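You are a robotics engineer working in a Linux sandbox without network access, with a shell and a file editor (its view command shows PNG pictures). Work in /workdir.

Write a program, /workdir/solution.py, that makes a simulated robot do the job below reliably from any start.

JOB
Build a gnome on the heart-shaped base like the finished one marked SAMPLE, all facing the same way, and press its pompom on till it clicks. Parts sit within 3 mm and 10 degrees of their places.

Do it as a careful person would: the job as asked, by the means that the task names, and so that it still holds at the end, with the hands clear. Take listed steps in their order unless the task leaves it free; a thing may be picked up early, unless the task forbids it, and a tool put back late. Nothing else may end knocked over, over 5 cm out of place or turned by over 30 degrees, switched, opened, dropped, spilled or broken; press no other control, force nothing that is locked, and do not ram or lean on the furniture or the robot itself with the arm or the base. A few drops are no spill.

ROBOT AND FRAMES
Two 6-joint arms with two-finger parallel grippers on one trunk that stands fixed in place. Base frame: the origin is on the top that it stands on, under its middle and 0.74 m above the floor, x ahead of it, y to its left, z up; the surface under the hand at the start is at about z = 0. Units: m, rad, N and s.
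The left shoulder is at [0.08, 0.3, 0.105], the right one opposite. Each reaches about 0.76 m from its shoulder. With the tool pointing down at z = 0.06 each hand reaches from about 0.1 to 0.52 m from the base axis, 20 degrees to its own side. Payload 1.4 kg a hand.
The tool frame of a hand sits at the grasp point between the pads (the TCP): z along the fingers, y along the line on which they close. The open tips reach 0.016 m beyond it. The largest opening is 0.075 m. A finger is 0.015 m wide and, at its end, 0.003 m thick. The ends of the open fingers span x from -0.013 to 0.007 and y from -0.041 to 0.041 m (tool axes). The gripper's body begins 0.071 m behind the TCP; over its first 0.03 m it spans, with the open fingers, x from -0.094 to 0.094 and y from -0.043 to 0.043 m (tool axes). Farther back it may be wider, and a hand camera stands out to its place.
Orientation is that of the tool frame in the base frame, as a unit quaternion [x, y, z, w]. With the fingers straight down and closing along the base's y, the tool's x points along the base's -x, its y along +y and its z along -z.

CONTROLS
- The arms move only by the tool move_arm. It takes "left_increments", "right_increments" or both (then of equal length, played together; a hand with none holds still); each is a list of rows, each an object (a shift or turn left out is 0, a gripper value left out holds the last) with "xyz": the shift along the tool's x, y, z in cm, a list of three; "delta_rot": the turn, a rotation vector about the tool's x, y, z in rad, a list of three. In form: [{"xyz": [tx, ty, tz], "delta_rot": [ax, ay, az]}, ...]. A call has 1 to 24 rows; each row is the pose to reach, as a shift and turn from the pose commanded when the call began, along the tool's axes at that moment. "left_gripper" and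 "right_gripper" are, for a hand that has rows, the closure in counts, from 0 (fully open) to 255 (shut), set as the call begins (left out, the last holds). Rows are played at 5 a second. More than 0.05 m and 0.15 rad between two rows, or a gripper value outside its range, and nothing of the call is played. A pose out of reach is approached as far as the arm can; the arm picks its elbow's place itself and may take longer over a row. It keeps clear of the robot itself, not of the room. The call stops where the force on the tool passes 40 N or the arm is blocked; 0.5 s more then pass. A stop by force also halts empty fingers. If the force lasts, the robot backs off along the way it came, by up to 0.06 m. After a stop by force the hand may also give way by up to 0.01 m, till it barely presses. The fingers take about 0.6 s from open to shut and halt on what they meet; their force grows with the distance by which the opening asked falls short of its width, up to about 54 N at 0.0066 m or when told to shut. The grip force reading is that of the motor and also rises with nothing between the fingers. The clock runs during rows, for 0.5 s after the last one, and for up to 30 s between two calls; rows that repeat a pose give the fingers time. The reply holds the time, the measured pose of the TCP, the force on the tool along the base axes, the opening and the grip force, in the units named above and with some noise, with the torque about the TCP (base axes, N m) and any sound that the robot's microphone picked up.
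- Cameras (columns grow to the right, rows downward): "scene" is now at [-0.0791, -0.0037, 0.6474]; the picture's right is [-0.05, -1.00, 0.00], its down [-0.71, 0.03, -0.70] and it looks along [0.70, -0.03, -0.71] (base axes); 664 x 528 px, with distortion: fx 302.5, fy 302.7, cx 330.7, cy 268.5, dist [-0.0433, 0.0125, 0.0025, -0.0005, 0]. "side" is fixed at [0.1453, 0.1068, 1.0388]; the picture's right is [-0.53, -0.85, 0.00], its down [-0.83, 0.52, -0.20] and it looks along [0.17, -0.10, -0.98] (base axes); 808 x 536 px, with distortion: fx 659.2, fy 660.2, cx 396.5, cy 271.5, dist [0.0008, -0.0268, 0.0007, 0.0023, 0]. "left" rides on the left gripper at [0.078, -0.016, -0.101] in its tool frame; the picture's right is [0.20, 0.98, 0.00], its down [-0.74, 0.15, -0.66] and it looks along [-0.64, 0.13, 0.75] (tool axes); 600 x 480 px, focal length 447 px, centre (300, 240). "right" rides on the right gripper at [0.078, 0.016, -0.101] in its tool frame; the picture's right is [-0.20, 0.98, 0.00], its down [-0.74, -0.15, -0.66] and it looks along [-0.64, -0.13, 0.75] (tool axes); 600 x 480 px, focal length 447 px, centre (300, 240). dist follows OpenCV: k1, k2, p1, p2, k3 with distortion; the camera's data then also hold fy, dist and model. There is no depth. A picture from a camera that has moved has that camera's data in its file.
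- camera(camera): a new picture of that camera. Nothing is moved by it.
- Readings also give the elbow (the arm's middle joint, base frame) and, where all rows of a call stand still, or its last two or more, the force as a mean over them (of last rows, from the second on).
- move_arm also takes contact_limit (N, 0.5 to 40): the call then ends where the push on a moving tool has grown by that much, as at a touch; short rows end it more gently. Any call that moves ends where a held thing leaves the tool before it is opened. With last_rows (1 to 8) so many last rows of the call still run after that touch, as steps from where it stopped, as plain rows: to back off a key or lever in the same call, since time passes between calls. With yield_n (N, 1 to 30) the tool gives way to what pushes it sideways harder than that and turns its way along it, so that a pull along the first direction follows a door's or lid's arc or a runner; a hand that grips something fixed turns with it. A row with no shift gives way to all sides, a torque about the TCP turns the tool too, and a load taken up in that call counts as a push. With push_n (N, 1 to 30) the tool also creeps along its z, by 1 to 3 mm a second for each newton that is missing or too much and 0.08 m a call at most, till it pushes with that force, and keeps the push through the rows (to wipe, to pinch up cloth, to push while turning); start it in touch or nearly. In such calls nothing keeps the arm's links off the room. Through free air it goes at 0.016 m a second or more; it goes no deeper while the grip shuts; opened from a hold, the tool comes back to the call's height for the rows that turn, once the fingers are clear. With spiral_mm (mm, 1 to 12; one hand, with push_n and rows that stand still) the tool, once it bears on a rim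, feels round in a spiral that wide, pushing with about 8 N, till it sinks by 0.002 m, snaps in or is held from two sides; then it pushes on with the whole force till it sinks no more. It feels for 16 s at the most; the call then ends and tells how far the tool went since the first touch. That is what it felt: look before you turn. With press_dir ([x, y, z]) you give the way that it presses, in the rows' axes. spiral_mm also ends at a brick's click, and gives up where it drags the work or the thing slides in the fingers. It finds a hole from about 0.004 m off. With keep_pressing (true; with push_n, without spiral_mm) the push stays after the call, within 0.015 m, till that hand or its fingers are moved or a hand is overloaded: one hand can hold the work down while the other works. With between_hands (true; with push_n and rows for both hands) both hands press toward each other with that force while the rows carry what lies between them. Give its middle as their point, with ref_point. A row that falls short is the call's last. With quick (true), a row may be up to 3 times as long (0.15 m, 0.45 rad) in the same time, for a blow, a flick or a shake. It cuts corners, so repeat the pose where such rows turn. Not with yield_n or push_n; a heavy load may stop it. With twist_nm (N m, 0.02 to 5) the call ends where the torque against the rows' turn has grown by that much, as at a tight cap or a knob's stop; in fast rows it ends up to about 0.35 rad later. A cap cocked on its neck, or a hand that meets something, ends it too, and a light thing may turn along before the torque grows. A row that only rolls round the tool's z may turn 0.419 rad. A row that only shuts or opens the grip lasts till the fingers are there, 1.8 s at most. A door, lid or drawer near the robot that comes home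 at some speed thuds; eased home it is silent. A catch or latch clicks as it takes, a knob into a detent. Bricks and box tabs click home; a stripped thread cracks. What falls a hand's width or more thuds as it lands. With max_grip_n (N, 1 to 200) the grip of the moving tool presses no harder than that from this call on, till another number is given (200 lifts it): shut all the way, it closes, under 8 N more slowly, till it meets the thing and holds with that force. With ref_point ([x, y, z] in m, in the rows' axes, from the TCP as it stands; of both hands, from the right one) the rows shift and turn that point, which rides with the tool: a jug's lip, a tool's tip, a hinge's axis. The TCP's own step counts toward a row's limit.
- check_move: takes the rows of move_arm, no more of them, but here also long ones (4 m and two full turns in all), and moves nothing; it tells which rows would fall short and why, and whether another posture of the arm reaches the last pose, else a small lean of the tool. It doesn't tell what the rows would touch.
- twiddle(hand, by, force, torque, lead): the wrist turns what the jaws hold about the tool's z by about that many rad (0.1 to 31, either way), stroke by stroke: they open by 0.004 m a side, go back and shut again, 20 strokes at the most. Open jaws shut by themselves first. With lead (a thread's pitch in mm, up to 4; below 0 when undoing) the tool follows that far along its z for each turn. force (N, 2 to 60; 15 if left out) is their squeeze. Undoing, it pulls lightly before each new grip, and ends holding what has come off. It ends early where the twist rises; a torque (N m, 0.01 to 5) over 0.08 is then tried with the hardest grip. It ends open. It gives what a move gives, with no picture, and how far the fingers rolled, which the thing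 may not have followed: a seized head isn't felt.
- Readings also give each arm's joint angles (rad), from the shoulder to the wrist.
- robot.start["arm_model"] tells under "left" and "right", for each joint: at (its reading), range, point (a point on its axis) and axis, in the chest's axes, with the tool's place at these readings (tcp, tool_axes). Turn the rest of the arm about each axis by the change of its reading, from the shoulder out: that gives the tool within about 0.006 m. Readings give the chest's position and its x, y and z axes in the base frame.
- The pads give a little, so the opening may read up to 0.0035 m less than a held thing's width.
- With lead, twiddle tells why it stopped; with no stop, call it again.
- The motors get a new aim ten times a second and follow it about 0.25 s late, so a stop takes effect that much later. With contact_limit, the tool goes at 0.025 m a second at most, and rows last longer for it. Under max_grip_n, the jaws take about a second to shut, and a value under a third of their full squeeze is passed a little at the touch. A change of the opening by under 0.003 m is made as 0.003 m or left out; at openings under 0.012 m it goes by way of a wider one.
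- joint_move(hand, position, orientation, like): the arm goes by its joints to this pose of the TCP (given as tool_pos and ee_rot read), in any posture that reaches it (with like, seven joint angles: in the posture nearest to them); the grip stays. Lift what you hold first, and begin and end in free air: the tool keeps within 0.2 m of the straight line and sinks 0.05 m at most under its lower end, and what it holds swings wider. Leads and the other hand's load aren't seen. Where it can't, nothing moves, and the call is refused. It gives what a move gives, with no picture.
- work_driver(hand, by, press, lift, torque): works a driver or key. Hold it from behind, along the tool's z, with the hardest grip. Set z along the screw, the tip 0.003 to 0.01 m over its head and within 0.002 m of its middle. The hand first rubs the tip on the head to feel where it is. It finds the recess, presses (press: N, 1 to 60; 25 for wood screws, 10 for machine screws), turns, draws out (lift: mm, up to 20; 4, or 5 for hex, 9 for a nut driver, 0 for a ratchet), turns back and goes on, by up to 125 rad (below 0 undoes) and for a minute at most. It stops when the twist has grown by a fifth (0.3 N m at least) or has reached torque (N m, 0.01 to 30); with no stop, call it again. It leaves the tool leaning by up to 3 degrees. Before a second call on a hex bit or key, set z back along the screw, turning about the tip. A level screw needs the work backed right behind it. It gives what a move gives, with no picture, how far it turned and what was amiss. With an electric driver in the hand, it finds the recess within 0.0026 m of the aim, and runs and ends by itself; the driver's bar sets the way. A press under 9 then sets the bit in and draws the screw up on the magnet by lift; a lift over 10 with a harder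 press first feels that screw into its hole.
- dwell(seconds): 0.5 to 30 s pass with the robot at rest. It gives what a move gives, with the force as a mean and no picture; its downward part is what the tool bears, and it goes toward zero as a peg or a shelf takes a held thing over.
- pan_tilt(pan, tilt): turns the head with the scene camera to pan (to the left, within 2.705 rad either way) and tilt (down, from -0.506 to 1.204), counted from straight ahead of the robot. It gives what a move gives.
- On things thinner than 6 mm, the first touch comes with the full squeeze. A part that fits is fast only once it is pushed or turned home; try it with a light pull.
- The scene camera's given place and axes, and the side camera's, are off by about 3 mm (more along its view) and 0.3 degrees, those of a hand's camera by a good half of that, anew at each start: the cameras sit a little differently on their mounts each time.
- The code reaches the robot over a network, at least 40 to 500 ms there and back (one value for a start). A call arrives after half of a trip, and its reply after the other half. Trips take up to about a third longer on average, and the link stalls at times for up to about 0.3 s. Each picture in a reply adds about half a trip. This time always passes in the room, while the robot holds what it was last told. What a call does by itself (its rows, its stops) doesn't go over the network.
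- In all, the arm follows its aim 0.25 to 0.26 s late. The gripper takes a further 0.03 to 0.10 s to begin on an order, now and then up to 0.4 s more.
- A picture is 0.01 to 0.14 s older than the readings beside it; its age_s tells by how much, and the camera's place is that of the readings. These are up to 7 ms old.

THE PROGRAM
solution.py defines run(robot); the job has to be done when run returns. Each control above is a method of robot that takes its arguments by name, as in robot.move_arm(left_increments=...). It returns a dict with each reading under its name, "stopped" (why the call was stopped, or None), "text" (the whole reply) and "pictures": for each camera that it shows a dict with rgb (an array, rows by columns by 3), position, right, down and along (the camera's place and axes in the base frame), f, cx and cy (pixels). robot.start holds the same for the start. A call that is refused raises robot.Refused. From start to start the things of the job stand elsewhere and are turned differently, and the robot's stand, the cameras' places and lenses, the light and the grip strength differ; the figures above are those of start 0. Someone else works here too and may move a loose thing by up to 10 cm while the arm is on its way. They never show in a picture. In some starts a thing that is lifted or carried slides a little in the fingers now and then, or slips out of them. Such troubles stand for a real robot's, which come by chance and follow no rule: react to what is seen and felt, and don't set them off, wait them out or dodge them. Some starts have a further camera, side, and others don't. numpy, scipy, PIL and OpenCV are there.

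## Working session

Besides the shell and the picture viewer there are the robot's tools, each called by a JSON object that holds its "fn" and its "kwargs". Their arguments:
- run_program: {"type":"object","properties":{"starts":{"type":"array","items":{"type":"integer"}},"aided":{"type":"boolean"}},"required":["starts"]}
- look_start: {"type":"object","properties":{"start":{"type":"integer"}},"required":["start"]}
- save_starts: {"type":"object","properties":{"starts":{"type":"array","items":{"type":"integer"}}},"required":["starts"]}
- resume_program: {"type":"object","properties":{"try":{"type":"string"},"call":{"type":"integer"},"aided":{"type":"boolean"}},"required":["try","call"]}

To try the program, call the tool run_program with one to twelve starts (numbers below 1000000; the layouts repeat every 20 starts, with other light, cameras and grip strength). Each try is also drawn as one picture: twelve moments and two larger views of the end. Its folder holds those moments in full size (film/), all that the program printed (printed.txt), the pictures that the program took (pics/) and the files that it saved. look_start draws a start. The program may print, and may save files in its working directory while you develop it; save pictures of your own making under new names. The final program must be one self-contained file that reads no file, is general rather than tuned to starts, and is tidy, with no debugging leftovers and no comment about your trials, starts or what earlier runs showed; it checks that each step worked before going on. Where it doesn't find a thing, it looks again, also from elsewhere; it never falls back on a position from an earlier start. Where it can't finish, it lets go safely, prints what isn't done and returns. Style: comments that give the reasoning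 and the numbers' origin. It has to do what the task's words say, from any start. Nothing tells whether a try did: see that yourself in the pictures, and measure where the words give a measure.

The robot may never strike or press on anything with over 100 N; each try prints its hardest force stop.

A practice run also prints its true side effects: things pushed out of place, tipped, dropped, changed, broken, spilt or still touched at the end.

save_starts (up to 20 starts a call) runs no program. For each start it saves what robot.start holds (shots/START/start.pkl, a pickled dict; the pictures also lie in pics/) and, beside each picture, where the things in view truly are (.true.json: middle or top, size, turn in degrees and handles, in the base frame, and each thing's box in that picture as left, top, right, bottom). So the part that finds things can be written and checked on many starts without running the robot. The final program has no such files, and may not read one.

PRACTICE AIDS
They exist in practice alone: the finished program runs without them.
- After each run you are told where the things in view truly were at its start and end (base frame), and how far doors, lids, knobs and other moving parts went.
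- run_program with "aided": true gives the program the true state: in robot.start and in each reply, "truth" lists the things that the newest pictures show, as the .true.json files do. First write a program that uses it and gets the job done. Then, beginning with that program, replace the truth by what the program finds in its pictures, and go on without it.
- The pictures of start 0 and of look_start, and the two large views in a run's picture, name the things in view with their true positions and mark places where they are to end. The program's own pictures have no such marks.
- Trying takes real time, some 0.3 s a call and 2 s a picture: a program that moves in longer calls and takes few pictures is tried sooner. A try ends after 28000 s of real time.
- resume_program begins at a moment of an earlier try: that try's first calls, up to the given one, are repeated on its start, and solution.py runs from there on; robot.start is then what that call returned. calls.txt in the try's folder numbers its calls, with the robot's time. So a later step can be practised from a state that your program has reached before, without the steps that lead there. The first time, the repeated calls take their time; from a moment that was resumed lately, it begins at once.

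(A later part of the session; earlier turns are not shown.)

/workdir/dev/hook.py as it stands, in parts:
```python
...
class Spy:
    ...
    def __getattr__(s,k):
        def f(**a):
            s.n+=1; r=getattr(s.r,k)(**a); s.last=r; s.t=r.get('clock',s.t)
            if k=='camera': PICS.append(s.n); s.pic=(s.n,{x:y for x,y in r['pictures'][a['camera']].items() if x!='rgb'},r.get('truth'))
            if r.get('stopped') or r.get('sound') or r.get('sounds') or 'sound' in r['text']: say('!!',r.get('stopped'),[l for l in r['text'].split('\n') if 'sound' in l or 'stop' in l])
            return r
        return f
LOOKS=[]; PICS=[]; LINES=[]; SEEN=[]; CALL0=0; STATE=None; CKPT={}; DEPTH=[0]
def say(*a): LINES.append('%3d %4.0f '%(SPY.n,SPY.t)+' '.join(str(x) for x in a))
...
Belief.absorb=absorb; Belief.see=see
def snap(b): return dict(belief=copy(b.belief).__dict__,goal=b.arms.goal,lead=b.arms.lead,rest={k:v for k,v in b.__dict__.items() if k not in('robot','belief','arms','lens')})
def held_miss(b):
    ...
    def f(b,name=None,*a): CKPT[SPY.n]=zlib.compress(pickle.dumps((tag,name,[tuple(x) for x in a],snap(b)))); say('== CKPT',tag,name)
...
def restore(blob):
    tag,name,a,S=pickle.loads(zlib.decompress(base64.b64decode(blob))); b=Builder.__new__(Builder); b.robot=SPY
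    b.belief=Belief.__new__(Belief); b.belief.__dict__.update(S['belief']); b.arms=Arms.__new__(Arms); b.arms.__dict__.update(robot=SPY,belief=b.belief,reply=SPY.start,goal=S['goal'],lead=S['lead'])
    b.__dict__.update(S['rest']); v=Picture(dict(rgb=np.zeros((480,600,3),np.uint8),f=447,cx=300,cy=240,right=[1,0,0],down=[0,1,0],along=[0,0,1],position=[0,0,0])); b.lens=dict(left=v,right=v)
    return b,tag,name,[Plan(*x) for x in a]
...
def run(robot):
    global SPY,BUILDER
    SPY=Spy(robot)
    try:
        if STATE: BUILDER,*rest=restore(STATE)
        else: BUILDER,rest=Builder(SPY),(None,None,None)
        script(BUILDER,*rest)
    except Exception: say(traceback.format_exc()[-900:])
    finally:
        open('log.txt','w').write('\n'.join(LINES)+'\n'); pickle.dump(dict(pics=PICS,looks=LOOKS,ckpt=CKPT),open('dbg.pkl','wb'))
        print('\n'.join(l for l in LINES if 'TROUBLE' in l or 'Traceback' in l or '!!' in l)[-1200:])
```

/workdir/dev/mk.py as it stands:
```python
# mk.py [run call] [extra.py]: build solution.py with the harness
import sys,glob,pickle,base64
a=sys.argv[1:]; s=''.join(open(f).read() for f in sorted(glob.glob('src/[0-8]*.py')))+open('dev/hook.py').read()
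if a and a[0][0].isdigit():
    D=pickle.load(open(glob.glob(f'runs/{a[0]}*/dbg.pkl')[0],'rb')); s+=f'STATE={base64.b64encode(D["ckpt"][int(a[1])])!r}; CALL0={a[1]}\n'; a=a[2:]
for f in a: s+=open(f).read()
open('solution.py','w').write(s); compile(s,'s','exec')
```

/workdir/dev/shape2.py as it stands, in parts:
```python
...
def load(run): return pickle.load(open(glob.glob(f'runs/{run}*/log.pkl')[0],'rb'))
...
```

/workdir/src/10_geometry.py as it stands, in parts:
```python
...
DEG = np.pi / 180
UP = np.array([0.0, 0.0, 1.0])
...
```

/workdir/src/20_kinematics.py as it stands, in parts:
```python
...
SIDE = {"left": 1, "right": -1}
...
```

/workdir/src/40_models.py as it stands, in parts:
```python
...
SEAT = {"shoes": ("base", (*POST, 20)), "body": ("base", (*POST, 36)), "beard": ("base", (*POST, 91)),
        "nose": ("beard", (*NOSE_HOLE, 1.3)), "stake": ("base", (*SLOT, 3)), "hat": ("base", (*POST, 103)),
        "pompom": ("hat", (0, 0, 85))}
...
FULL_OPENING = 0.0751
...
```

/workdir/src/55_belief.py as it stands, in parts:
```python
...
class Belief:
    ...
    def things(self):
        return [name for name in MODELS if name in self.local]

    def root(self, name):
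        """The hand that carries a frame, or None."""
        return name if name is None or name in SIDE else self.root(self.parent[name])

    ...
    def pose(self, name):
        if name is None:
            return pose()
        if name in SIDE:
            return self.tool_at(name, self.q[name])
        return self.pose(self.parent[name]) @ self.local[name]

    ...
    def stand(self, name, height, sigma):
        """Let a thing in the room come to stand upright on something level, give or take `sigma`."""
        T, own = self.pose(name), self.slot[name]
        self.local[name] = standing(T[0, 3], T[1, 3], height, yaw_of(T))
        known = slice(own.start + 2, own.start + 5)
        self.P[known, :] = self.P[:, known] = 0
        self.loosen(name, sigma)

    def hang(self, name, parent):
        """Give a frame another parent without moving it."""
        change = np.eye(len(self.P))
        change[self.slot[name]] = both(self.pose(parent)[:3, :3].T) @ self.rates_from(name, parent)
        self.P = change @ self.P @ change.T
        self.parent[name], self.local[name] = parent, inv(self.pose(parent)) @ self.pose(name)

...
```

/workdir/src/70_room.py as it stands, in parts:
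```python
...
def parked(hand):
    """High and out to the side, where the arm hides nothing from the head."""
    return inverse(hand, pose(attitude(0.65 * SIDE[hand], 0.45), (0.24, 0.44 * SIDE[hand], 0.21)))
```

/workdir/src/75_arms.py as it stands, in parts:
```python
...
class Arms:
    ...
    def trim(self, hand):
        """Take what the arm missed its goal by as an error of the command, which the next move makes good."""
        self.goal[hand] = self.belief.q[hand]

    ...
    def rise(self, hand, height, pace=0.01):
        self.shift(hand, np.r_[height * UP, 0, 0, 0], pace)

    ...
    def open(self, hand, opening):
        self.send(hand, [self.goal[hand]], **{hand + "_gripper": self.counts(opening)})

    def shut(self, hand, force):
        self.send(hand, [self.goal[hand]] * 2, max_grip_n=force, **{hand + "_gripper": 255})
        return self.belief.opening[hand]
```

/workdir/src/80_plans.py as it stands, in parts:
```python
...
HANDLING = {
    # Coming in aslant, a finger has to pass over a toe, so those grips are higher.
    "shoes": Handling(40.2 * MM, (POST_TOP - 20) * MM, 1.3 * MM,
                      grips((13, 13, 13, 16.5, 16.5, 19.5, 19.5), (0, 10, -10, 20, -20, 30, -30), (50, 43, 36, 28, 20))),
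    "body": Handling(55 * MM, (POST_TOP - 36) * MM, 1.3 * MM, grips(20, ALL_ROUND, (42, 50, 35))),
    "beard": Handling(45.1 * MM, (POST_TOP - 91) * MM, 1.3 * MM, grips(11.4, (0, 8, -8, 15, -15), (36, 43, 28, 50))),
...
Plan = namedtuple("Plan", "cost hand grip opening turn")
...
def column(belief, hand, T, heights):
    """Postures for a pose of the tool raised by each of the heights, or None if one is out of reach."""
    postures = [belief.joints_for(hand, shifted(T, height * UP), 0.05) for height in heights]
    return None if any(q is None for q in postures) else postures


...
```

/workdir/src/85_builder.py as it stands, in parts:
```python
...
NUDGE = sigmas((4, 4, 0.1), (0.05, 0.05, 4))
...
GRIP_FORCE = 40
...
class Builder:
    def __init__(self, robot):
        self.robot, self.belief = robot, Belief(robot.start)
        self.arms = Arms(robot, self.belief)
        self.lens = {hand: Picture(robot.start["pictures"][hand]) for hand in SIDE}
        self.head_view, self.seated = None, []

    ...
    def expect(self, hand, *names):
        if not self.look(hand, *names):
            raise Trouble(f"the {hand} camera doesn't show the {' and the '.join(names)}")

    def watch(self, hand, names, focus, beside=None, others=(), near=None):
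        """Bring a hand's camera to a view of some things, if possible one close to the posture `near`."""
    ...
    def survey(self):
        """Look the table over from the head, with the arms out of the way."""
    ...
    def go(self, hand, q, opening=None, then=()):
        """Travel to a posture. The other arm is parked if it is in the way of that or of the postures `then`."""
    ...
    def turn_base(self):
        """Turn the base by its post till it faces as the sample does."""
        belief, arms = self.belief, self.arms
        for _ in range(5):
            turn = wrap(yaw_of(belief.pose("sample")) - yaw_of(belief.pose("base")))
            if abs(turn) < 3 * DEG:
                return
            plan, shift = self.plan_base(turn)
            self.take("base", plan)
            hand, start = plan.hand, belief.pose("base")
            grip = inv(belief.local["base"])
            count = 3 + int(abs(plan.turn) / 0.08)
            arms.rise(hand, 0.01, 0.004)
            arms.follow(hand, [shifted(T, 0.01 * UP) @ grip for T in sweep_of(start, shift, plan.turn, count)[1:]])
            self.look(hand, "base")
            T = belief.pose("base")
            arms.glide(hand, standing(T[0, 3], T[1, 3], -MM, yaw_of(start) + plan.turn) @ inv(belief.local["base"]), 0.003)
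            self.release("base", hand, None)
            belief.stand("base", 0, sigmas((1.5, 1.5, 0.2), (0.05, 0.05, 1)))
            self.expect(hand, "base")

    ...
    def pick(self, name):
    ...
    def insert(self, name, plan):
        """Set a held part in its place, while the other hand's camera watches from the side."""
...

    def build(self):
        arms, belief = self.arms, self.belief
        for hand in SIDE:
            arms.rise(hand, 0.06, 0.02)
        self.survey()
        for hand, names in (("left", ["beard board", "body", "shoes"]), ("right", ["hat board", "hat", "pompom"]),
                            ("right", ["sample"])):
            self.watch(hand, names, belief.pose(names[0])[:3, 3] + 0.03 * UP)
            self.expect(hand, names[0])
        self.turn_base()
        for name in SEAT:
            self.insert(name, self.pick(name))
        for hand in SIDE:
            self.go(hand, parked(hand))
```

View /workdir/start0/pics/000_scene.png

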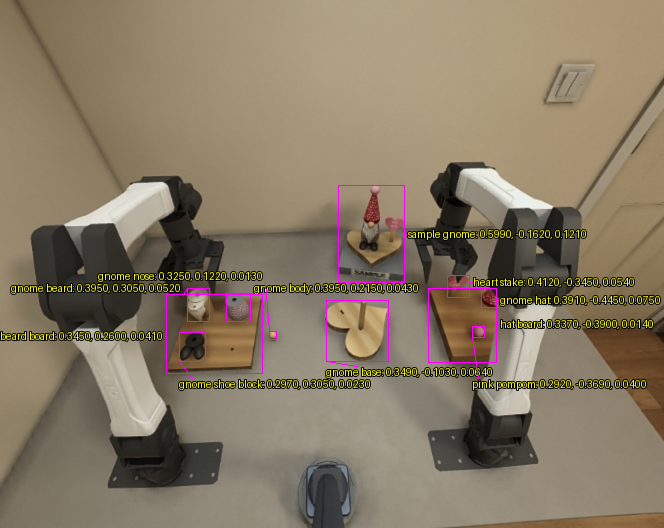

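```bash
cd /workdir; cat runs/012_start0/log.txt | cut -c1-230 | head -70; ls runs/012_start0
```

```text
  1    2   move l 5 at [426 295 169] err [-1.3  0.0 -0.5] F [-7.1, -0.7, -4.6] w 75.1 
  2    3   move r 5 at [ 439 -296  173] err [-2.4 -0.5 -1.2] F [-4.3, 0.1, -3.1] w 75.1 
  3    6   move l 13 at [240 442 210] err [-0.6  2.6  0.1] F [1.3, 0.1, 1.8] w 75.1 
  4   10   move r 13 at [ 243 -440  209] err [ 2.3 -0.6 -0.8] F [1.3, -0.4, 2.3] w 75.1 
  6   11 survey beardB:0.61/140/2 hatB:0.77/119/0 base:0.85/157/1 sample:0.61/123/0 nose:X {'base': ([351, -104, 0], 28), 'sample': ([595, -160, 0], -103), 'beard board': ([339, 260, 0], -90), 'hat board': ([338, -388, 0], -91), '
  7   20   move l 22 at [283 291  79] err [ 1.9 -4.8  1.6] F [2.4, 1.4, 0.7] w 75.1 
  8   20 look l  leftF:0.96/86/0 beardB:0.90/186/6 shoes:0.76/291/3 body:0.68/197/6 beard:0.67/38/2 nose:0.87/92/5 
  9   24   move r 7 at [ 293 -354  101] err [-0.2  1.3  2.4] F [1.0, -0.3, 2.2] w 75.1 
 10   24 look r  rightF:0.97/84/6 hatB:0.76/156/0 stake:0.68/153/3 hat:0.76/117/2 pompom:0.76/143/12 
 11   28   move r 17 at [ 518 -108  120] err [-0.1 -0.5 -4.3] F [-8.6, -5.5, -3.0] w 75.1 
 12   28 look r  rightF:0.96/84/0 sample:0.72/211/2 
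 12   28 == CKPT turn None
 12   28 == take base right cost 1.2 az 0 pitch 36 turn -131
 13   34   move l 22 at [233 444 211] err [ 0.1  1.8 -3.7] F [-0.1, -1.2, -2.3] w 75.1 
 14   40   move r 24 at [ 393 -162   94] err [ 1.3 -0.4 -1.1] F [-1.2, 0.9, -1.4] w 75.1 
 15   44   move r 14 at [ 359 -157   89] err [ 3.4 -1.3 -0.1] F [2.5, 0.9, 0.2] w 75.1 
 16   44 look r  rightF:0.96/84/0 base:0.89/308/12 
 17   46   move r 10 at [333 -98 164] err [-3.0  1.4 -1.8] F [-3.2, -1.9, -1.5] w 39.1 
 18   46 look r  rightF:0.81/75/1 base:0.72/96/2 
 19   48   move r 3 at [336 -98 148] err [ 0.7 -0.2  2.5] F [0.9, 0.7, 1.0] w 39.1 
 20   48 look r  rightF:0.86/76/0 base:0.74/141/3 nose:0.78/62/4 
 21   49   move r 3 at [336 -99 129] err [ 0.5 -0.3 -0.8] F [4.2, 1.0, 2.2] w 39.1 
 22   49 look r  rightF:0.86/77/0 base:0.77/226/3 
 23   51   move r 2 at [336 -99 125] err [ 0.2  0.2 -0.6] F [0.8, 0.2, 0.6] w 39.1 
 24   53   move r 2 at [ 335 -100  125] err [ 0.1 -1.0 -0.7] F [-1.0, 2.0, -0.2] w 8.8 
 25   54   move r 4 at [ 332 -102  135] err [-2.6 -2.7 -0.5] F [-2.3, -1.0, -4.6] w 8.8 
 26   60   move r 24 at [361 -91 128] err [-4.0 -0.9 -7.1] F [-2.1, -3.4, -4.4] w 8.8 
 27   62   move r 7 at [368 -96 128] err [-4.2  0.3 -7.0] F [-1.4, -3.0, -3.5] w 8.8 
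 28   62 look r  base:0.77/213/0 sample:0.67/114/1 hatB:0.89/31/1 
 29   63   move r 3 at [365 -95 126] err [ 1.7 -0.0  2.4] F [3.4, 4.3, 0.6] w 8.8 
 30   65   move r 1 at [365 -95 125] err [ 1.3 -0.1  1.7] F [1.1, 0.4, 0.9] w 38.9 
 31   66   move r 5 at [367 -96 160] err [ 3.1 -1.1  6.9] F [-1.3, -2.4, -2.9] w 38.9 
 32   66 look r  rightF:0.82/76/0 base:0.65/106/0 sample:0.70/129/2 hatB:0.90/29/0 
 32   66 == CKPT pick shoes
 32   66 == take shoes left cost 0.9 az 0 pitch 50 turn 0
 33   72   move r 20 at [ 241 -441  211] err [-0.9  1.1  0.3] F [1.6, -0.1, 1.5] w 38.9 
 34   77   move l 19 at [259 334  95] err [ 1.0 -0.4  3.6] F [0.1, 0.8, 0.8] w 75.1 
 35   77 look l  leftF:0.96/86/0 shoes:0.81/229/5 beardB:0.90/130/2 beard:0.79/178/1 body:0.80/141/1 nose:0.88/89/1 
 36   80   move l 12 at [308 306  74] err [-0.8 -0.0  0.2] F [0.0, 1.8, 0.8] w 70.0 
 37   80 look l  leftF:0.96/87/1 shoes:0.62/199/5 beardB:0.89/152/7 body:0.61/209/8 beard:0.67/118/0 
 38   82   move l 3 at [308 304  51] err [-0.8 -0.6 -2.2] F [-0.2, 2.1, 2.5] w 70.0 
 39   82 look l  leftF:0.96/87/0 shoes:0.60/215/2 beardB:0.88/146/4 body:0.54/141/3 beard:0.64/113/0 
 40   83   move l 3 at [309 305  37] err [ 0.2  0.9 -1.4] F [-0.3, -2.3, 1.9] w 70.0 
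 41   83 look l  leftF:0.95/86/0 shoes:0.47/261/1 beardB:0.88/199/4 body:0.46/124/7 beard:0.65/86/1 
 42   85   move l 2 at [309 307  34] err [0.4 0.4 0.5] F [0.8, 0.9, 1.7] w 70.0 
 43   86   move l 2 at [308 304  34] err [ 0.0 -0.8  0.6] F [1.8, 0.8, 0.9] w 70.0 
 44   88   move l 2 at [309 304  34] err [ 0.3 -1.1  0.5] F [-0.1, 0.6, 0.9] w 40.7 
 45   90   move l 6 at [307 304  75] err [-1.3 -1.2  1.3] F [0.8, -0.2, -2.8] w 40.7 
 46   90 look l  shoes:0.57/246/2 body:0.71/182/1 beardB:0.86/121/0 beard:0.71/89/0 
 46   90 Traceback (most recent call last):
  File "solution.py", line 1650, in run
    script(BUILDER,*rest)
    ~~~~~~^^^^^^^^^^^^^^^
  File "solution.py", line 1643, in script
    def script(b,tag,name,a): b.build()
                              ~~~~~~~^^
  File "solution.py", line 1578, in build
    self.insert(name, self.pick(name))
    ~~~~~~~~~~~^^^^^^^^^^^^^^^^^^^^^^^
  File "solution.py", line 1616, in g
    if before: before(s,*a,**k)
               ~~~~~~^^^^^^^^^^
  File "solution.py", line 1631, in f
    def f(b,name=None,*a): CKPT[SPY.n]=zlib.compress(pickle.dumps((tag,name,a,snap(b)))); say('== CKPT',tag,name)
                                                     ~~~~~~~~~~~~^^^^^^^^^^^^^^^^^^^^^^
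_pickle.PicklingError: Can't pickle <class '<run_path>.Plan'>: import of module '<run_path>' failed

calls.txt
dbg.pkl
film
film.png
log.txt
pics
printed.txt
solution.py
```

```bash
cd /workdir; python dev/mk.py
```

```text
(no output)
```

{"fn": "run_program", "kwargs": {"starts": [1,2], "aided": true}}

```text
start 1: the program ran to its end; ended at 50 s after 19 calls; force stops 0; side effects: none; picture: runs/018_start1/film.png
truly, at the start (base frame, m): gnome base middle [0.259, -0.074, 0.064], turned 165.0 degrees; gnome shoe block middle [0.247, 0.255, 0.023], turned -90.0 degrees; gnome body middle [0.345, 0.165, 0.043], turned -90.0 degrees; gnome beard middle [0.345, 0.255, 0.052], turned -90.0 degrees; gnome nose middle [0.24, 0.165, 0.02], turned -90.0 degrees; gnome hat middle [0.332, -0.426, 0.075], turned -89.0 degrees; heart stake middle [0.35, -0.325, 0.054], turned -89.0 degrees; pink pompom middle [0.231, -0.352, 0.04], turned -89.0 degrees; sample gnome middle [0.522, -0.329, 0.121], turned -73.0 degrees; beard board middle [0.295, 0.21, 0.041], turned -90.0 degrees; hat board middle [0.276, -0.371, 0.014], turned -89.0 degrees
truly, at the end (base frame, m): gnome base middle [0.322, -0.039, 0.064], turned 163.0 degrees; gnome shoe block middle [0.247, 0.255, 0.023], turned -90.0 degrees; gnome body middle [0.345, 0.165, 0.043], turned -90.0 degrees; gnome beard middle [0.345, 0.255, 0.052], turned -90.0 degrees; gnome nose middle [0.24, 0.165, 0.02], turned -90.0 degrees; gnome hat middle [0.332, -0.426, 0.075], turned -89.0 degrees; heart stake middle [0.35, -0.325, 0.054], turned -89.0 degrees; pink pompom middle [0.231, -0.352, 0.04], turned -89.0 degrees; hat board middle [0.276, -0.371, 0.014], turned -89.0 degrees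; beard board middle [0.295, 0.21, 0.041], turned -90.0 degrees; sample gnome middle [0.522, -0.329, 0.121], turned -73.0 degrees
 19   49 TROUBLE the right camera doesn't show the base
 19   49 Traceback (most recent call last):
  File "solution.py", line 1650, in run
    script(BUILDER,*rest)
    ~~~~~~^^^^^^^^^^^^^^^
  File "solution.py", line 1643, in script
    def script(b,tag,name,a): b.build()
                              ~~~~~~~^^
  File "solution.py", line 1576, in build
    self.turn_base()
    ~~~~~~~~~~~~~~^^
  File "solution.py", line 1617, in g
    r=f(s,*a,**k)
  File "solution.py", line 1470, in turn_base
    self.take("base", plan)
    ~~~~~~~~~^^^^^^^^^^^^^^
  File "solution.py", line 1617, in g
    r=f(s,*a,**k)
  File "solution.py", line 1446, in take
    self.expect(hand, name)
    ~~~~~~~~~~~^^^^^^^^^^^^
  File "solution.py", line 1361, in expect
    raise Trouble(f"the {hand} camera doesn't show the {' and the '.join(names)}")
<run_path>.Trouble: the right camera doesn't show the base

start 2: the program ran to its end; ended at 102 s after 55 calls; force stops 0; side effects: gnome shoes is still touched; picture: runs/018_start2/film.png
truly, at the start (base frame, m): gnome base middle [0.307, -0.056, 0.064], turned -55.0 degrees; gnome shoe block middle [0.247, 0.355, 0.023], turned -90.0 degrees; gnome body middle [0.345, 0.265, 0.043], turned -90.0 degrees; gnome beard middle [0.345, 0.355, 0.052], turned -90.0 degrees; gnome nose middle [0.488, 0.102, 0.013], turned -131.0 degrees; gnome hat middle [0.311, -0.402, 0.075], turned -100.0 degrees; heart stake middle [0.347, -0.306, 0.054], turned -100.0 degrees; pink pompom middle [0.225, -0.311, 0.04], turned -100.0 degrees; beard board middle [0.295, 0.31, 0.041], turned -90.0 degrees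; hat board middle [0.266, -0.338, 0.014], turned -100.0 degrees; sample gnome middle [0.54, -0.18, 0.121], turned -80.0 degrees
truly, at the end (base frame, m): gnome base middle [0.32, -0.139, 0.064], turned -80.0 degrees; gnome shoe block middle [0.305, -0.035, 0.157], turned -79.0 degrees; gnome body middle [0.345, 0.265, 0.043], turned -90.0 degrees; gnome beard middle [0.345, 0.355, 0.052], turned -90.0 degrees; gnome nose middle [0.488, 0.102, 0.013], turned -131.0 degrees; gnome hat middle [0.311, -0.402, 0.075], turned -100.0 degrees; heart stake middle [0.347, -0.306, 0.054], turned -100.0 degrees; pink pompom middle [0.225, -0.311, 0.04], turned -100.0 degrees; hat board middle [0.266, -0.338, 0.014], turned -100.0 degrees; sample gnome middle [0.54, -0.18, 0.121], turned -80.0 degrees; beard board middle [0.295, 0.31, 0.041], turned -90.0 degrees
 55  101 TROUBLE the right camera doesn't show the shoes and the base
 55  101 Traceback (most recent call last):
  File "solution.py", line 1650, in run
    script(BUILDER,*rest)
    ~~~~~~^^^^^^^^^^^^^^^
  File "solution.py", line 1643, in script
    def script(b,tag,name,a): b.build()
                              ~~~~~~~^^
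  File "solution.py", line 1578, in build
    self.insert(name, self.pick(name))
    ~~~~~~~~~~~^^^^^^^^^^^^^^^^^^^^^^^
  File "solution.py", line 1617, in g
    r=f(s,*a,**k)
  File "solution.py", line 1528, in insert
    look()
    ~~~~^^
  File "solution.py", line 1522, in look
    self.expect(watcher, name, parent)
    ~~~~~~~~~~~^^^^^^^^^^^^^^^^^^^^^^^
  File "solution.py", line 1361, in expect
    raise Trouble(f"the {hand} camera doesn't show the {' and the '.join(names)}")
<run_path>.Trouble: the right camera doesn't show the shoes and the base
```

```bash
cd /workdir; cut -c1-200 runs/018_start1/log.txt | head -22; echo; cut -c1-200 runs/018_start2/log.txt | head -60 | tail -48
```

```text
  1    2   move l 5 at [426 295 169] err [-1.4 -0.5  0.2] F [-4.0, 0.6, -2.0] w 74.9 
  2    4   move r 5 at [ 441 -296  174] err [-0.6 -0.1  0.2] F [-5.6, 1.0, -2.8] w 74.9 
  3    8   move l 13 at [240 442 209] err [-0.1  2.0 -0.8] F [1.8, 0.3, 1.7] w 74.9 
  4   11   move r 13 at [ 238 -440  210] err [-2.0 -0.1  0.1] F [2.1, 0.9, 1.8] w 74.9 
  6   13 survey beardB:0.69/139/0 hatB:0.77/123/0 base:0.89/151/0 sample:0.74/132/0 {'base': ([264, -76, 0], 165), 'sample': ([527, -334, 0], -74), 'beard board': ([299, 207, 0], -90), 'hat board': ([
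  7   21   move l 14 at [262 173 107] err [ 0.4 -3.3  0.5] F [0.4, -0.3, 0.8] w 74.9 
  8   21 look l  leftF:0.97/87/1 beardB:0.68/137/1 body:X beard:0.76/174/3 shoes:0.72/251/13 
  9   26   move r 8 at [ 238 -331   96] err [2.6 1.1 1.1] F [0.6, -1.0, 1.5] w 74.9 
 10   26 look r  rightF:0.96/85/3 hatB:0.86/168/5 stake:0.72/206/3 hat:0.78/113/4 pompom:0.81/139/9 sample:0.85/41/9 
 11   31   move r 10 at [ 434 -279  109] err [ 0.2  0.3 -3.5] F [-2.5, -0.4, -1.6] w 74.9 
 12   31 look r  rightF:0.97/84/0 sample:0.77/219/7 
 12   31 == CKPT turn None
 12   31 == take base right cost 0.4 az 90 pitch 36 turn 122
 13   36   move l 14 at [240 440 213] err [-0.8  0.6  2.8] F [0.7, -0.8, -0.8] w 74.9 
 14   43   move r 20 at [203 -50  84] err [ 0.7  0.3 -1.1] F [0.4, -0.6, -1.2] w 74.9 
 15   43 look r  rightF:0.93/83/0 base:0.87/338/7 hatB:0.94/44/0 
 16   46   move r 8 at [260 -92 167] err [0.5 0.7 2.0] F [0.0, 0.9, -1.5] w 39.0 
 17   46 look r  rightF:0.92/79/0 base:0.68/77/7 stake:0.78/229/5 hatB:0.92/63/0 
 18   49   move r 4 at [258 -94 144] err [-1.5 -0.6 -1.2] F [0.0, 2.6, 1.7] w 39.0 
 19   49 look r MISSING rightF:0.89/79/0 base:X stake:0.78/228/3 hatB:0.92/62/0 
 19   49 TROUBLE the right camera doesn't show the base
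 19   49 Traceback (most recent call last):

 13   32 == CKPT turn None
 13   32 == take base left cost 0.2 az -90 pitch 36 turn -25
 14   37   move r 19 at [ 237 -437  210] err [-3.1  0.4 -0.7] F [0.0, -0.6, -1.3] w 75.0 
 15   44   move l 24 at [259 -11  84] err [ 0.9  1.5 -1.3] F [0.0, -0.2, 2.0] w 75.0 
 16   44 look l  leftF:0.89/88/0 base:0.84/327/3 hatB:0.90/44/0 stake:0.67/33/0 
 17   47   move l 8 at [316 -29 168] err [1.2 1.8 2.6] F [-3.3, 2.6, -2.1] w 39.1 
 18   47 look l  leftF:0.87/84/0 base:0.68/94/1 sample:0.81/145/2 hatB:0.92/76/0 stake:0.69/205/3 
 19   48   move l 4 at [315 -30 144] err [-1.2 -1.2 -1.1] F [3.0, -1.3, 2.8] w 39.1 
 20   48 look l  leftF:0.84/84/0 base:0.68/154/2 sample:0.78/131/2 stake:0.71/204/2 hatB:0.92/72/0 
 21   50   move l 3 at [315 -32 133] err [ 0.4 -1.5  2.8] F [0.2, -0.7, 0.0] w 39.1 
 22   50 look l  leftF:0.84/84/0 base:0.72/177/2 sample:0.75/122/2 stake:0.74/204/1 hatB:0.92/72/0 
 23   51   move l 3 at [312 -32 121] err [-0.4  0.1 -3.8] F [-0.8, -0.4, 0.1] w 39.1 
 24   52   move l 2 at [314 -32 125] err [-0.0 -1.0 -0.1] F [1.4, -3.5, -0.4] w 39.1 
 25   55   move l 2 at [314 -32 125] err [-0.2 -1.0  0.1] F [3.1, -2.9, 0.3] w 8.7 
 26   56   move l 4 at [310 -25 130] err [-4.4  6.0 -5.3] F [-0.2, -0.7, -2.8] w 8.7 
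 27   58   move l 8 at [322 -30 128] err [-2.3  6.0 -6.9] F [-2.1, 1.4, -2.4] w 8.7 
 28   58 look l  base:0.73/167/2 sample:0.80/116/1 stake:0.68/90/2 
 29   60   move l 3 at [323 -29 125] err [ 1.4 -1.9  1.3] F [2.9, -2.3, -0.3] w 8.7 
 30   61   move l 1 at [324 -28 126] err [ 1.5 -2.2  1.5] F [1.3, -1.4, 0.1] w 38.9 
 31   62   move l 5 at [325 -31 160] err [ 3.2 -5.0  5.7] F [0.2, -0.4, -1.7] w 38.9 
 32   62 look l  leftF:0.88/84/0 base:0.73/98/2 sample:0.80/115/4 stake:0.69/92/1 
 32   62 == CKPT pick shoes
 32   62 == take shoes left cost 1.7 az -20 pitch 50 turn 0
 33   69   move l 24 at [223 387  94] err [-2.0  0.1  0.9] F [1.9, 0.6, 0.3] w 74.7 
 34   70   move l 5 at [211 390  90] err [-1.2 -0.0  1.8] F [1.7, 0.2, 0.9] w 74.7 
 35   70 look l  leftF:0.91/87/1 shoes:0.58/316/7 beardB:0.75/149/3 beard:0.70/172/7 body:0.72/171/3 
 36   73   move l 7 at [265 357  80] err [-0.6 -0.8  2.3] F [0.8, 1.4, 1.2] w 69.7 
 37   73 look l  leftF:0.88/88/1 shoes:0.64/165/8 beardB:0.83/175/1 beard:0.69/143/4 body:0.57/165/4 
 38   75   move l 4 at [260 356  57] err [ 1.1 -1.3 -0.4] F [-0.1, 1.8, 0.8] w 69.7 
 39   75 look l  leftF:0.79/88/0 shoes:0.53/240/2 beardB:0.83/158/2 beard:0.53/111/0 body:0.66/108/0 
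 40   76   move l 3 at [259 359  39] err [-1.0  2.0 -3.3] F [0.3, -0.8, 1.0] w 69.7 
 41   76 look l  leftF:0.81/88/0 shoes:0.48/288/6 beardB:0.84/214/5 beard:0.56/105/1 body:0.59/105/3 
 42   78   move l 2 at [261 358  41] err [ 1.1 -0.4  3.0] F [0.1, 3.3, 1.3] w 69.7 
 43   79   move l 2 at [259 357  34] err [-1.3 -0.8 -3.3] F [0.9, -1.4, 0.2] w 69.7 
 44   80   move l 2 at [259 359  40] err [-0.2  0.4  2.3] F [0.2, -0.9, -1.7] w 69.7 
 45   81   move l 2 at [259 356  35] err [-0.5 -2.1 -2.3] F [-2.4, 0.9, 0.9] w 69.7 
 46   82   move l 2 at [261 359  39] err [1.0 1.0 1.2] F [0.6, 0.1, -2.1] w 69.7 
 47   84   move l 2 at [261 360  40] err [1.4 2.4 2.8] F [0.4, -1.3, -0.9] w 40.5 
 48   85   move l 6 at [259 359  78] err [-0.6  1.2  0.0] F [1.1, 0.4, -1.5] w 40.5 
 49   85 look l  shoes:0.53/256/11 beardB:0.85/116/9 beard:0.66/98/1 body:0.54/109/2 
 49   85 == CKPT insert shoes
 50   92   move l 24 at [304 -17 180] err [1.6 1.6 0.3] F [-1.6, 2.5, -2.6] w 40.5  [shoes xy [-16.4  -8.6] z 135.6 (entry+27.3) rot [ 0.0  0.3 -0.0]]
 51   92   move l 2 at [315 -32 173] err [0.7 0.6 0.2] F [-1.1, 2.5, -1.6] w 40.5  [shoes xy [-0.5 -0.9] z 128.9 (entry+20.6) rot [ 0.0  0.3 -0.0]]
 52   98   move r 24 at [ 294 -234  177] err [ 2.2  0.0 -1.5] F [0.6, -1.0, 1.2] w 75.0  [shoes xy [-0.5 -0.9] z 128.9 (entry+20.6) rot [ 0.0  0.3 -0.0]]
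 53  101   move r 10 at [ 284 -184  173] err [ 2.9  1.2 -2.9] F [-0.1, 0.2, 0.1] w 75.0  [shoes xy [-0.5 -0.9] z 128.9 (entry+20.6) rot [ 0.0  0.3 -0.0]]
 54  101 look l  shoes:0.53/252/1 sample:0.66/91/2 base:X  [shoes xy [-0.6 -0.6] z 129.4 (entry+21.1) rot [0.2 0.3 0.1]]
 55  101 look r MISSING rightF:0.94/87/0 base:X shoes:0.65/196/3 sample:0.70/44/5  [shoes xy [-1.0 -1.1] z 130.0 (entry+21.7) rot [ 0.2  0.3 -0.1]]
 55  101 TROUBLE the right camera doesn't show the shoes and the base
```

View /workdir/runs/018_start2/film.png

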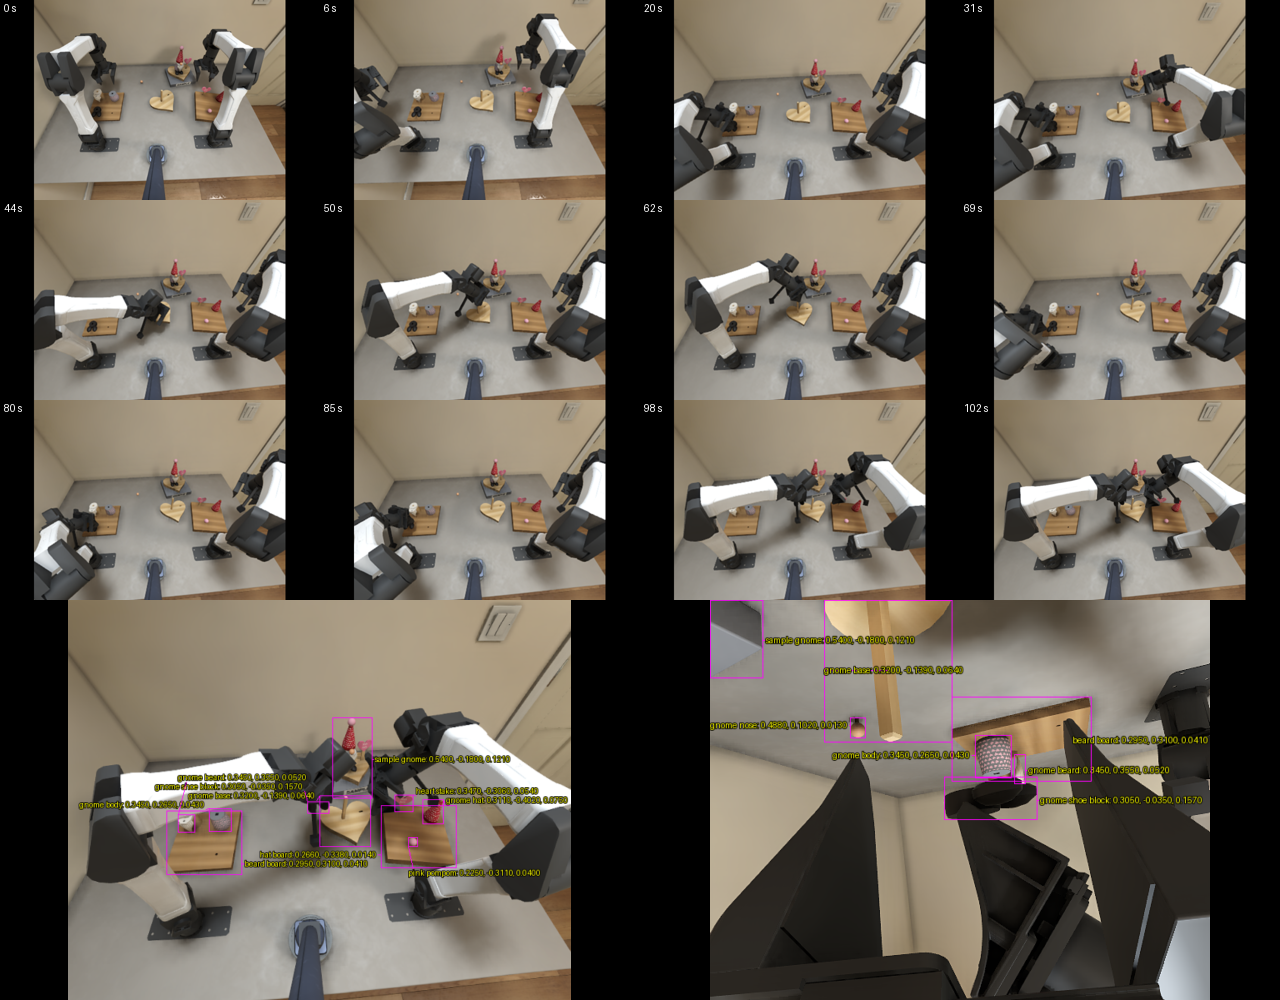

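```bash
cd /workdir; sed -n '41,44p' runs/018_start2/calls.txt | cut -c1-400; cat dev/t18.py | head -20; python - <<'E'
import pickle
st=pickle.load(open('shots/2/start.pkl','rb')); print([k for k in st])
E
```

```text
41 76.4 s camera
42 77.8 s move_arm
43 78.8 s move_arm
44 79.8 s move_arm
NOMAIN=1
exec(open('dev/t15.py').read())
def scenes():
    for s in range(20):
        st=pickle.load(open(f'shots/{s}/start.pkl','rb')); t=json.load(open(f'shots/{s}/pics/000_scene.true.json'))
        yield f'shot{s}',st,st['pictures']['scene'],{o['name']:o for o in t['things']}
    for s in range(20,30):
        e=load(f'007_start{s}')[0]; st=dict(pickle.load(open(f'shots/{s-20}/start.pkl','rb'))); st.update(e['read'])
        yield f'park{s}',st,e['pic'],truth(e)
PTS={'base':level((mirrored(HEART)[::3]-[0,10])*.7+[0,10],20),'beard board':level([[0,-80],[80,-80],[80,0],[0,0],[-80,10],[0,-40]],15),'hat board':level([[0,-80],[-80,-80],[-80,0],[0,0],[60,-10],[-60,-40]],28),
'shoes':[[15,-27,10],[-15,-27,10],[12,0,14],[-12,0,14]],'body':[[0,0,30],[10,0,25],[-10,0,25],[0,-10,25]],'beard':[[12,0,12],[-12,0,12],[0,-20,8],[0,-35,-10]],'nose':[[0,0,16],[2,0,16],[-2,0,16],[0,2,18]],'pompom':[[0,0,11],[3,0,11],[-3,0,11],[0,3,14]],'hat':[[0,0,20],[0,0,40],[0,0,55],[8,0,20],[-8,0,20]],'stake':[[15,0,88],[-15,0,88],[18,0,92],[-18,0,92]]}
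if 'NOMAIN2' not in globals():
  out={n:[] for n in PTS}
  for tag,st,pic,tr in scenes():
    v=Picture(pic); im=cv2.GaussianBlur(v.rgb.astype(np.float32),(0,0),1.)+4; lg=np.log(im); F=np.stack([lg[...,0]-lg[...,1],lg[...,1]-lg[...,2],lg.mean(2)],-1)
    g=np.mgrid[.1:.65:.02,-.45:.45:.02].reshape(2,-1).T; uv=v.project(v.told,level(g,0)); uv=uv[v.inside(uv)].round().astype(int); F=F-np.median(F[uv[:,1],uv[:,0]],0)
    for n in PTS:
        if NAMES[n] not in tr: continue
        uv=v.project(v.told,put(tpose(n,tr[NAMES[n]]),A(PTS[n])*MM)); uv=uv[v.inside(uv)].round().astype(int)
        if len(uv): out[n].append(np.median(F[uv[:,1],uv[:,0]],0))
['stopped', 'text', 'clock', 'left_tool_pos', 'left_ee_rot', 'left_wrist_force', 'left_ft_torque', 'left_gripper_width', 'left_grasp_force', 'left_joint angles', 'left_elbow', 'right_tool_pos', 'right_ee_rot', 'right_wrist_force', 'right_ft_torque', 'right_gripper_width', 'right_grasp_force', 'right_joint angles', 'right_elbow', 'chest position', 'chest axes', 'head pan, tilt', 'pictures', 'arm_model']
```

```bash
cd /workdir; python - <<'E'
import re
p='dev/hook.py'; s=open(p).read()
s=s.replace("""            if k=='camera':""","""            if k=='move_arm': MOVES.append((s.n,a,{x:y for x,y in r.items() if x not in('pictures','truth','text')}))
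            if k=='camera':""")
s=s.replace("LOOKS=[];","MOVES=[]; LOOKS=[];").replace("dict(pics=PICS,","dict(moves=MOVES,start={x:y for x,y in robot.start.items() if x not in('pictures','truth','text')},pics=PICS,")
s=s.replace("""'TROUBLE' in l or 'Traceback' in l or '!!' in l)[-1200:])""","""'TROUBLE' in l or 'Traceback' in l or '!!' in l)[-700:])""")
s=s.replace("say(traceback.format_exc()[-900:])","say('Traceback',' | '.join(l.strip() for l in traceback.format_exc().split('\\n') if '^' not in l and '~' not in l and 'in g' not in l and 'r=f(' not in l)[-500:])")
open(p,'w').write(s)

p='src/85_builder.py'; s=open(p).read()
i=s.index("    def build(self):")
s=s[:i]+'''    def held(self, hand):
        return next((name for name in self.belief.things() if self.belief.parent[name] == hand), None)

    def withdraw(self, hand):
        """After trouble: keep a part that is still held, let go of all else, and go straight up."""
        belief, arms, name = self.belief, self.arms, self.held(hand)
        arms.trim(hand)
        if name in SEAT and abs(arms.shut(hand, GRIP_FORCE) - HANDLING[name].width) > 0.005:
            del belief.local[name], belief.parent[name]
        elif name == "base":
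            belief.hang(name, None)
            belief.stand(name, 0, NUDGE)
        if self.held(hand) is None:
            arms.open(hand, min(FULL_OPENING, belief.opening[hand] + 0.02))
        T = belief.pose(hand)
        heights = [z for z in np.arange(0, 0.24 - T[2, 3], 0.01) if column(belief, hand, T, [z])]
        if heights:
            arms.rise(hand, heights[-1], 0.015)

    def work(self):
        belief = self.belief
        self.survey()
        if not self.acquainted:
            for hand, names in (("left", ["beard board", "body", "shoes"]), ("right", ["hat board", "hat", "pompom"]),
                                ("right", ["sample"])):
                self.watch(hand, names, belief.pose(names[0])[:3, 3] + 0.03 * UP)
                self.expect(hand, names[0])
            self.acquainted = True
        self.finish()

    def finish(self):
        for name in SEAT:
            if name not in self.seated:
                if not self.belief.root(name):
                    self.turn_base()
                    self.plan = self.pick(name)
                self.insert(name, self.plan)
        for hand in SIDE:
            self.go(hand, parked(hand))

    def build(self, first=None):
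        for attempt in range(6):
            try:
                if attempt == 0 and first:
                    first()
                    return self.finish()
                for hand in SIDE:
                    self.withdraw(hand)
                return self.work()
            except Trouble as trouble:
                pass
'''
s=s.replace("self.head_view, self.seated = None, []","self.head_view, self.seated, self.acquainted, self.plan = None, [], False, None")
s=s.replace("if abs(turn) < 3 * DEG:","if abs(turn) < (5 if self.seated else 3) * DEG or \"hat\" in self.seated:")
open(p,'w').write(s)
E
cat > dev/s_on.py <<'E'
def script(b,tag,name,a):
    b.build((lambda: b.insert(name,a[0])) if tag=='insert' else (lambda: None))
E
python dev/mk.py
```

```text
(no output)
```

{"fn": "run_program", "kwargs": {"starts": [2,3], "aided": true}}

```text
start 2: the program ran to its end; ended at 104 s after 59 calls; force stops 0; side effects: gnome shoes is still touched; picture: runs/019_start2/film.png
truly, at the start (base frame, m): gnome base middle [0.307, -0.056, 0.064], turned -55.0 degrees; gnome shoe block middle [0.247, 0.355, 0.023], turned -90.0 degrees; gnome body middle [0.345, 0.265, 0.043], turned -90.0 degrees; gnome beard middle [0.345, 0.355, 0.052], turned -90.0 degrees; gnome nose middle [0.488, 0.102, 0.013], turned -131.0 degrees; gnome hat middle [0.311, -0.402, 0.075], turned -100.0 degrees; heart stake middle [0.347, -0.306, 0.054], turned -100.0 degrees; pink pompom middle [0.225, -0.311, 0.04], turned -100.0 degrees; beard board middle [0.295, 0.31, 0.041], turned -90.0 degrees; hat board middle [0.266, -0.338, 0.014], turned -100.0 degrees; sample gnome middle [0.54, -0.18, 0.121], turned -80.0 degrees
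truly, at the end (base frame, m): gnome base middle [0.305, -0.052, 0.064], turned -80.0 degrees; gnome shoe block middle [0.248, 0.354, 0.067], turned -89.0 degrees; gnome body middle [0.345, 0.265, 0.043], turned -90.0 degrees; gnome beard middle [0.345, 0.355, 0.052], turned -90.0 degrees; gnome nose middle [0.488, 0.102, 0.013], turned -131.0 degrees; gnome hat middle [0.311, -0.402, 0.075], turned -100.0 degrees; heart stake middle [0.347, -0.306, 0.054], turned -100.0 degrees; pink pompom middle [0.225, -0.311, 0.04], turned -100.0 degrees; beard board middle [0.295, 0.31, 0.041], turned -90.0 degrees; hat board middle [0.266, -0.338, 0.014], turned -100.0 degrees; sample gnome middle [0.54, -0.18, 0.121], turned -80.0 degrees
 40   76 TROUBLE the left camera doesn't show the shoes
 59  104 Traceback ) | File "solution.py", line 1615, in build | return self.work() | File "solution.py", line 1595, in work | self.finish() | File "solution.py", line 1603, in finish | self.insert(name, self.plan) | if before: before(s,*a,**k) | File "solution.py", line 1667, in f | def f(b,name=None,*a): CKPT[SPY.n]=zlib.compress(pickle.dumps((tag,name,[tuple(x) for x in a],snap(b)))); say('== CKPT',tag,name) | _pickle.PicklingError: Can't pickle <class '<run_path>.Plan'>: import of module '<run_path>' failed |

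start 3: the program ran to its end; ended at 91 s after 48 calls; force stops 0; side effects: gnome shoes is still touched; picture: runs/019_start3/film.png
truly, at the start (base frame, m): gnome base middle [0.315, -0.006, 0.064], turned -99.0 degrees; gnome shoe block middle [0.249, 0.313, 0.023], turned -92.0 degrees; gnome body middle [0.343, 0.22, 0.043], turned -92.0 degrees; gnome beard middle [0.347, 0.31, 0.052], turned -92.0 degrees; gnome nose middle [0.292, -0.146, 0.013], turned -110.0 degrees; gnome hat middle [0.342, -0.336, 0.075], turned -71.0 degrees; heart stake middle [0.328, -0.235, 0.054], turned -71.0 degrees; pink pompom middle [0.223, -0.297, 0.04], turned -71.0 degrees; beard board middle [0.295, 0.267, 0.041], turned -92.0 degrees; sample gnome middle [0.526, -0.265, 0.121], turned -74.0 degrees; hat board middle [0.273, -0.301, 0.014], turned -71.0 degrees
truly, at the end (base frame, m): gnome base middle [0.313, -0.001, 0.064], turned -74.0 degrees; gnome shoe block middle [0.249, 0.313, 0.065], turned -91.0 degrees; gnome body middle [0.343, 0.22, 0.043], turned -92.0 degrees; gnome beard middle [0.347, 0.31, 0.052], turned -92.0 degrees; gnome nose middle [0.292, -0.146, 0.013], turned -110.0 degrees; gnome hat middle [0.342, -0.336, 0.075], turned -71.0 degrees; heart stake middle [0.328, -0.235, 0.054], turned -71.0 degrees; pink pompom middle [0.223, -0.297, 0.04], turned -71.0 degrees; beard board middle [0.295, 0.267, 0.041], turned -92.0 degrees; hat board middle [0.273, -0.301, 0.014], turned -71.0 degrees; sample gnome middle [0.526, -0.265, 0.121], turned -74.0 degrees
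 48   90 Traceback ) | File "solution.py", line 1615, in build | return self.work() | File "solution.py", line 1595, in work | self.finish() | File "solution.py", line 1603, in finish | self.insert(name, self.plan) | if before: before(s,*a,**k) | File "solution.py", line 1667, in f | def f(b,name=None,*a): CKPT[SPY.n]=zlib.compress(pickle.dumps((tag,name,[tuple(x) for x in a],snap(b)))); say('== CKPT',tag,name) | _pickle.PicklingError: Can't pickle <class '<run_path>.Plan'>: import of module '<run_path>' failed |
```

```bash
cd /workdir; python - <<'E'
p='dev/hook.py'; s=open(p).read()
s=s.replace("rest={k:v for k,v in b.__dict__.items() if","rest={k:(('PLAN',tuple(v)) if isinstance(v,Plan) else v) for k,v in b.__dict__.items() if")
s=s.replace("b.__dict__.update(S['rest']);","b.__dict__.update({k:(Plan(*v[1]) if isinstance(v,tuple) and v and isinstance(v[0],str) and v[0]=='PLAN' else v) for k,v in S['rest'].items()});")
open(p,'w').write(s)
E
grep -n "look l.*shoes" runs/019_start3/log.txt runs/019_start2/log.txt| cut -c1-110; python dev/ov.py 019_start3 3 .75 36:shoes:8:95r 40:shoes:8:110r 42:shoes:8:120r 36:shoes:8:95 40:shoes:8:110 42:shoes:8:120
```

```text
runs/019_start3/log.txt:10: 11   25 look l  leftF:0.94/87/0 beardB:0.92/198/0 shoes:0.82/242/2 body:0.78/173/4
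runs/019_start3/log.txt:41: 38   76 look l  leftF:0.96/89/0 shoes:0.83/247/3 beardB:0.92/131/2 beard:0.78/187/
runs/019_start3/log.txt:43: 40   80 look l  leftF:0.94/88/1 shoes:0.72/171/3 beardB:0.85/156/1 body:0.64/164/3
runs/019_start3/log.txt:45: 42   82 look l  leftF:0.90/88/0 shoes:0.55/285/3 beardB:0.82/138/0 body:0.65/124/6
runs/019_start3/log.txt:47: 44   84 look l  leftF:0.89/87/0 shoes:0.59/230/1 beardB:0.71/125/2 beard:0.64/91/0
runs/019_start3/log.txt:51: 48   90 look l  shoes:0.53/252/1 beardB:0.86/133/1 body:0.52/109/1 beard:0.65/60/1
runs/019_start2/log.txt:9: 10   21 look l  leftF:0.90/88/2 beardB:0.59/190/2 shoes:0.60/307/7 body:0.65/195/6 
runs/019_start2/log.txt:39: 36   72 look l  leftF:0.91/87/1 shoes:0.61/314/4 beardB:0.90/158/3 beard:0.67/174/
runs/019_start2/log.txt:41: 38   74 look l  leftF:0.88/88/0 shoes:0.62/173/6 beardB:0.84/172/1 beard:0.66/144/
runs/019_start2/log.txt:43: 40   76 look l MISSING leftF:0.80/88/0 shoes:X beardB:0.81/158/2 beard:0.54/111/0 
runs/019_start2/log.txt:56: 49   93 look l  leftF:0.90/87/0 shoes:0.76/251/3 beardB:0.87/129/2 beard:0.72/177/
runs/019_start2/log.txt:58: 51   95 look l  leftF:0.89/88/0 shoes:0.59/177/3 beardB:0.82/168/1 beard:0.66/143/
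runs/019_start2/log.txt:60: 53   97 look l  leftF:0.90/88/0 shoes:0.49/301/3 beardB:0.82/159/3 body:0.54/131/2
runs/019_start2/log.txt:62: 55   99 look l  leftF:0.78/88/0 shoes:0.56/215/1 beardB:0.82/209/5 body:0.58/107/1
runs/019_start2/log.txt:66: 59  104 look l  shoes:0.49/252/2 beardB:0.83/128/1 body:0.50/158/0 beard:0.71/68/2
```

```bash
cd /workdir; python dev/ov.py 019_start3 3 .75 38:shoes:8:75r 42:shoes:8:120r 48:shoes:8:120r 38:shoes:8:75 42:shoes:8:120 48:shoes:8:120
```

```text
(no output)
```

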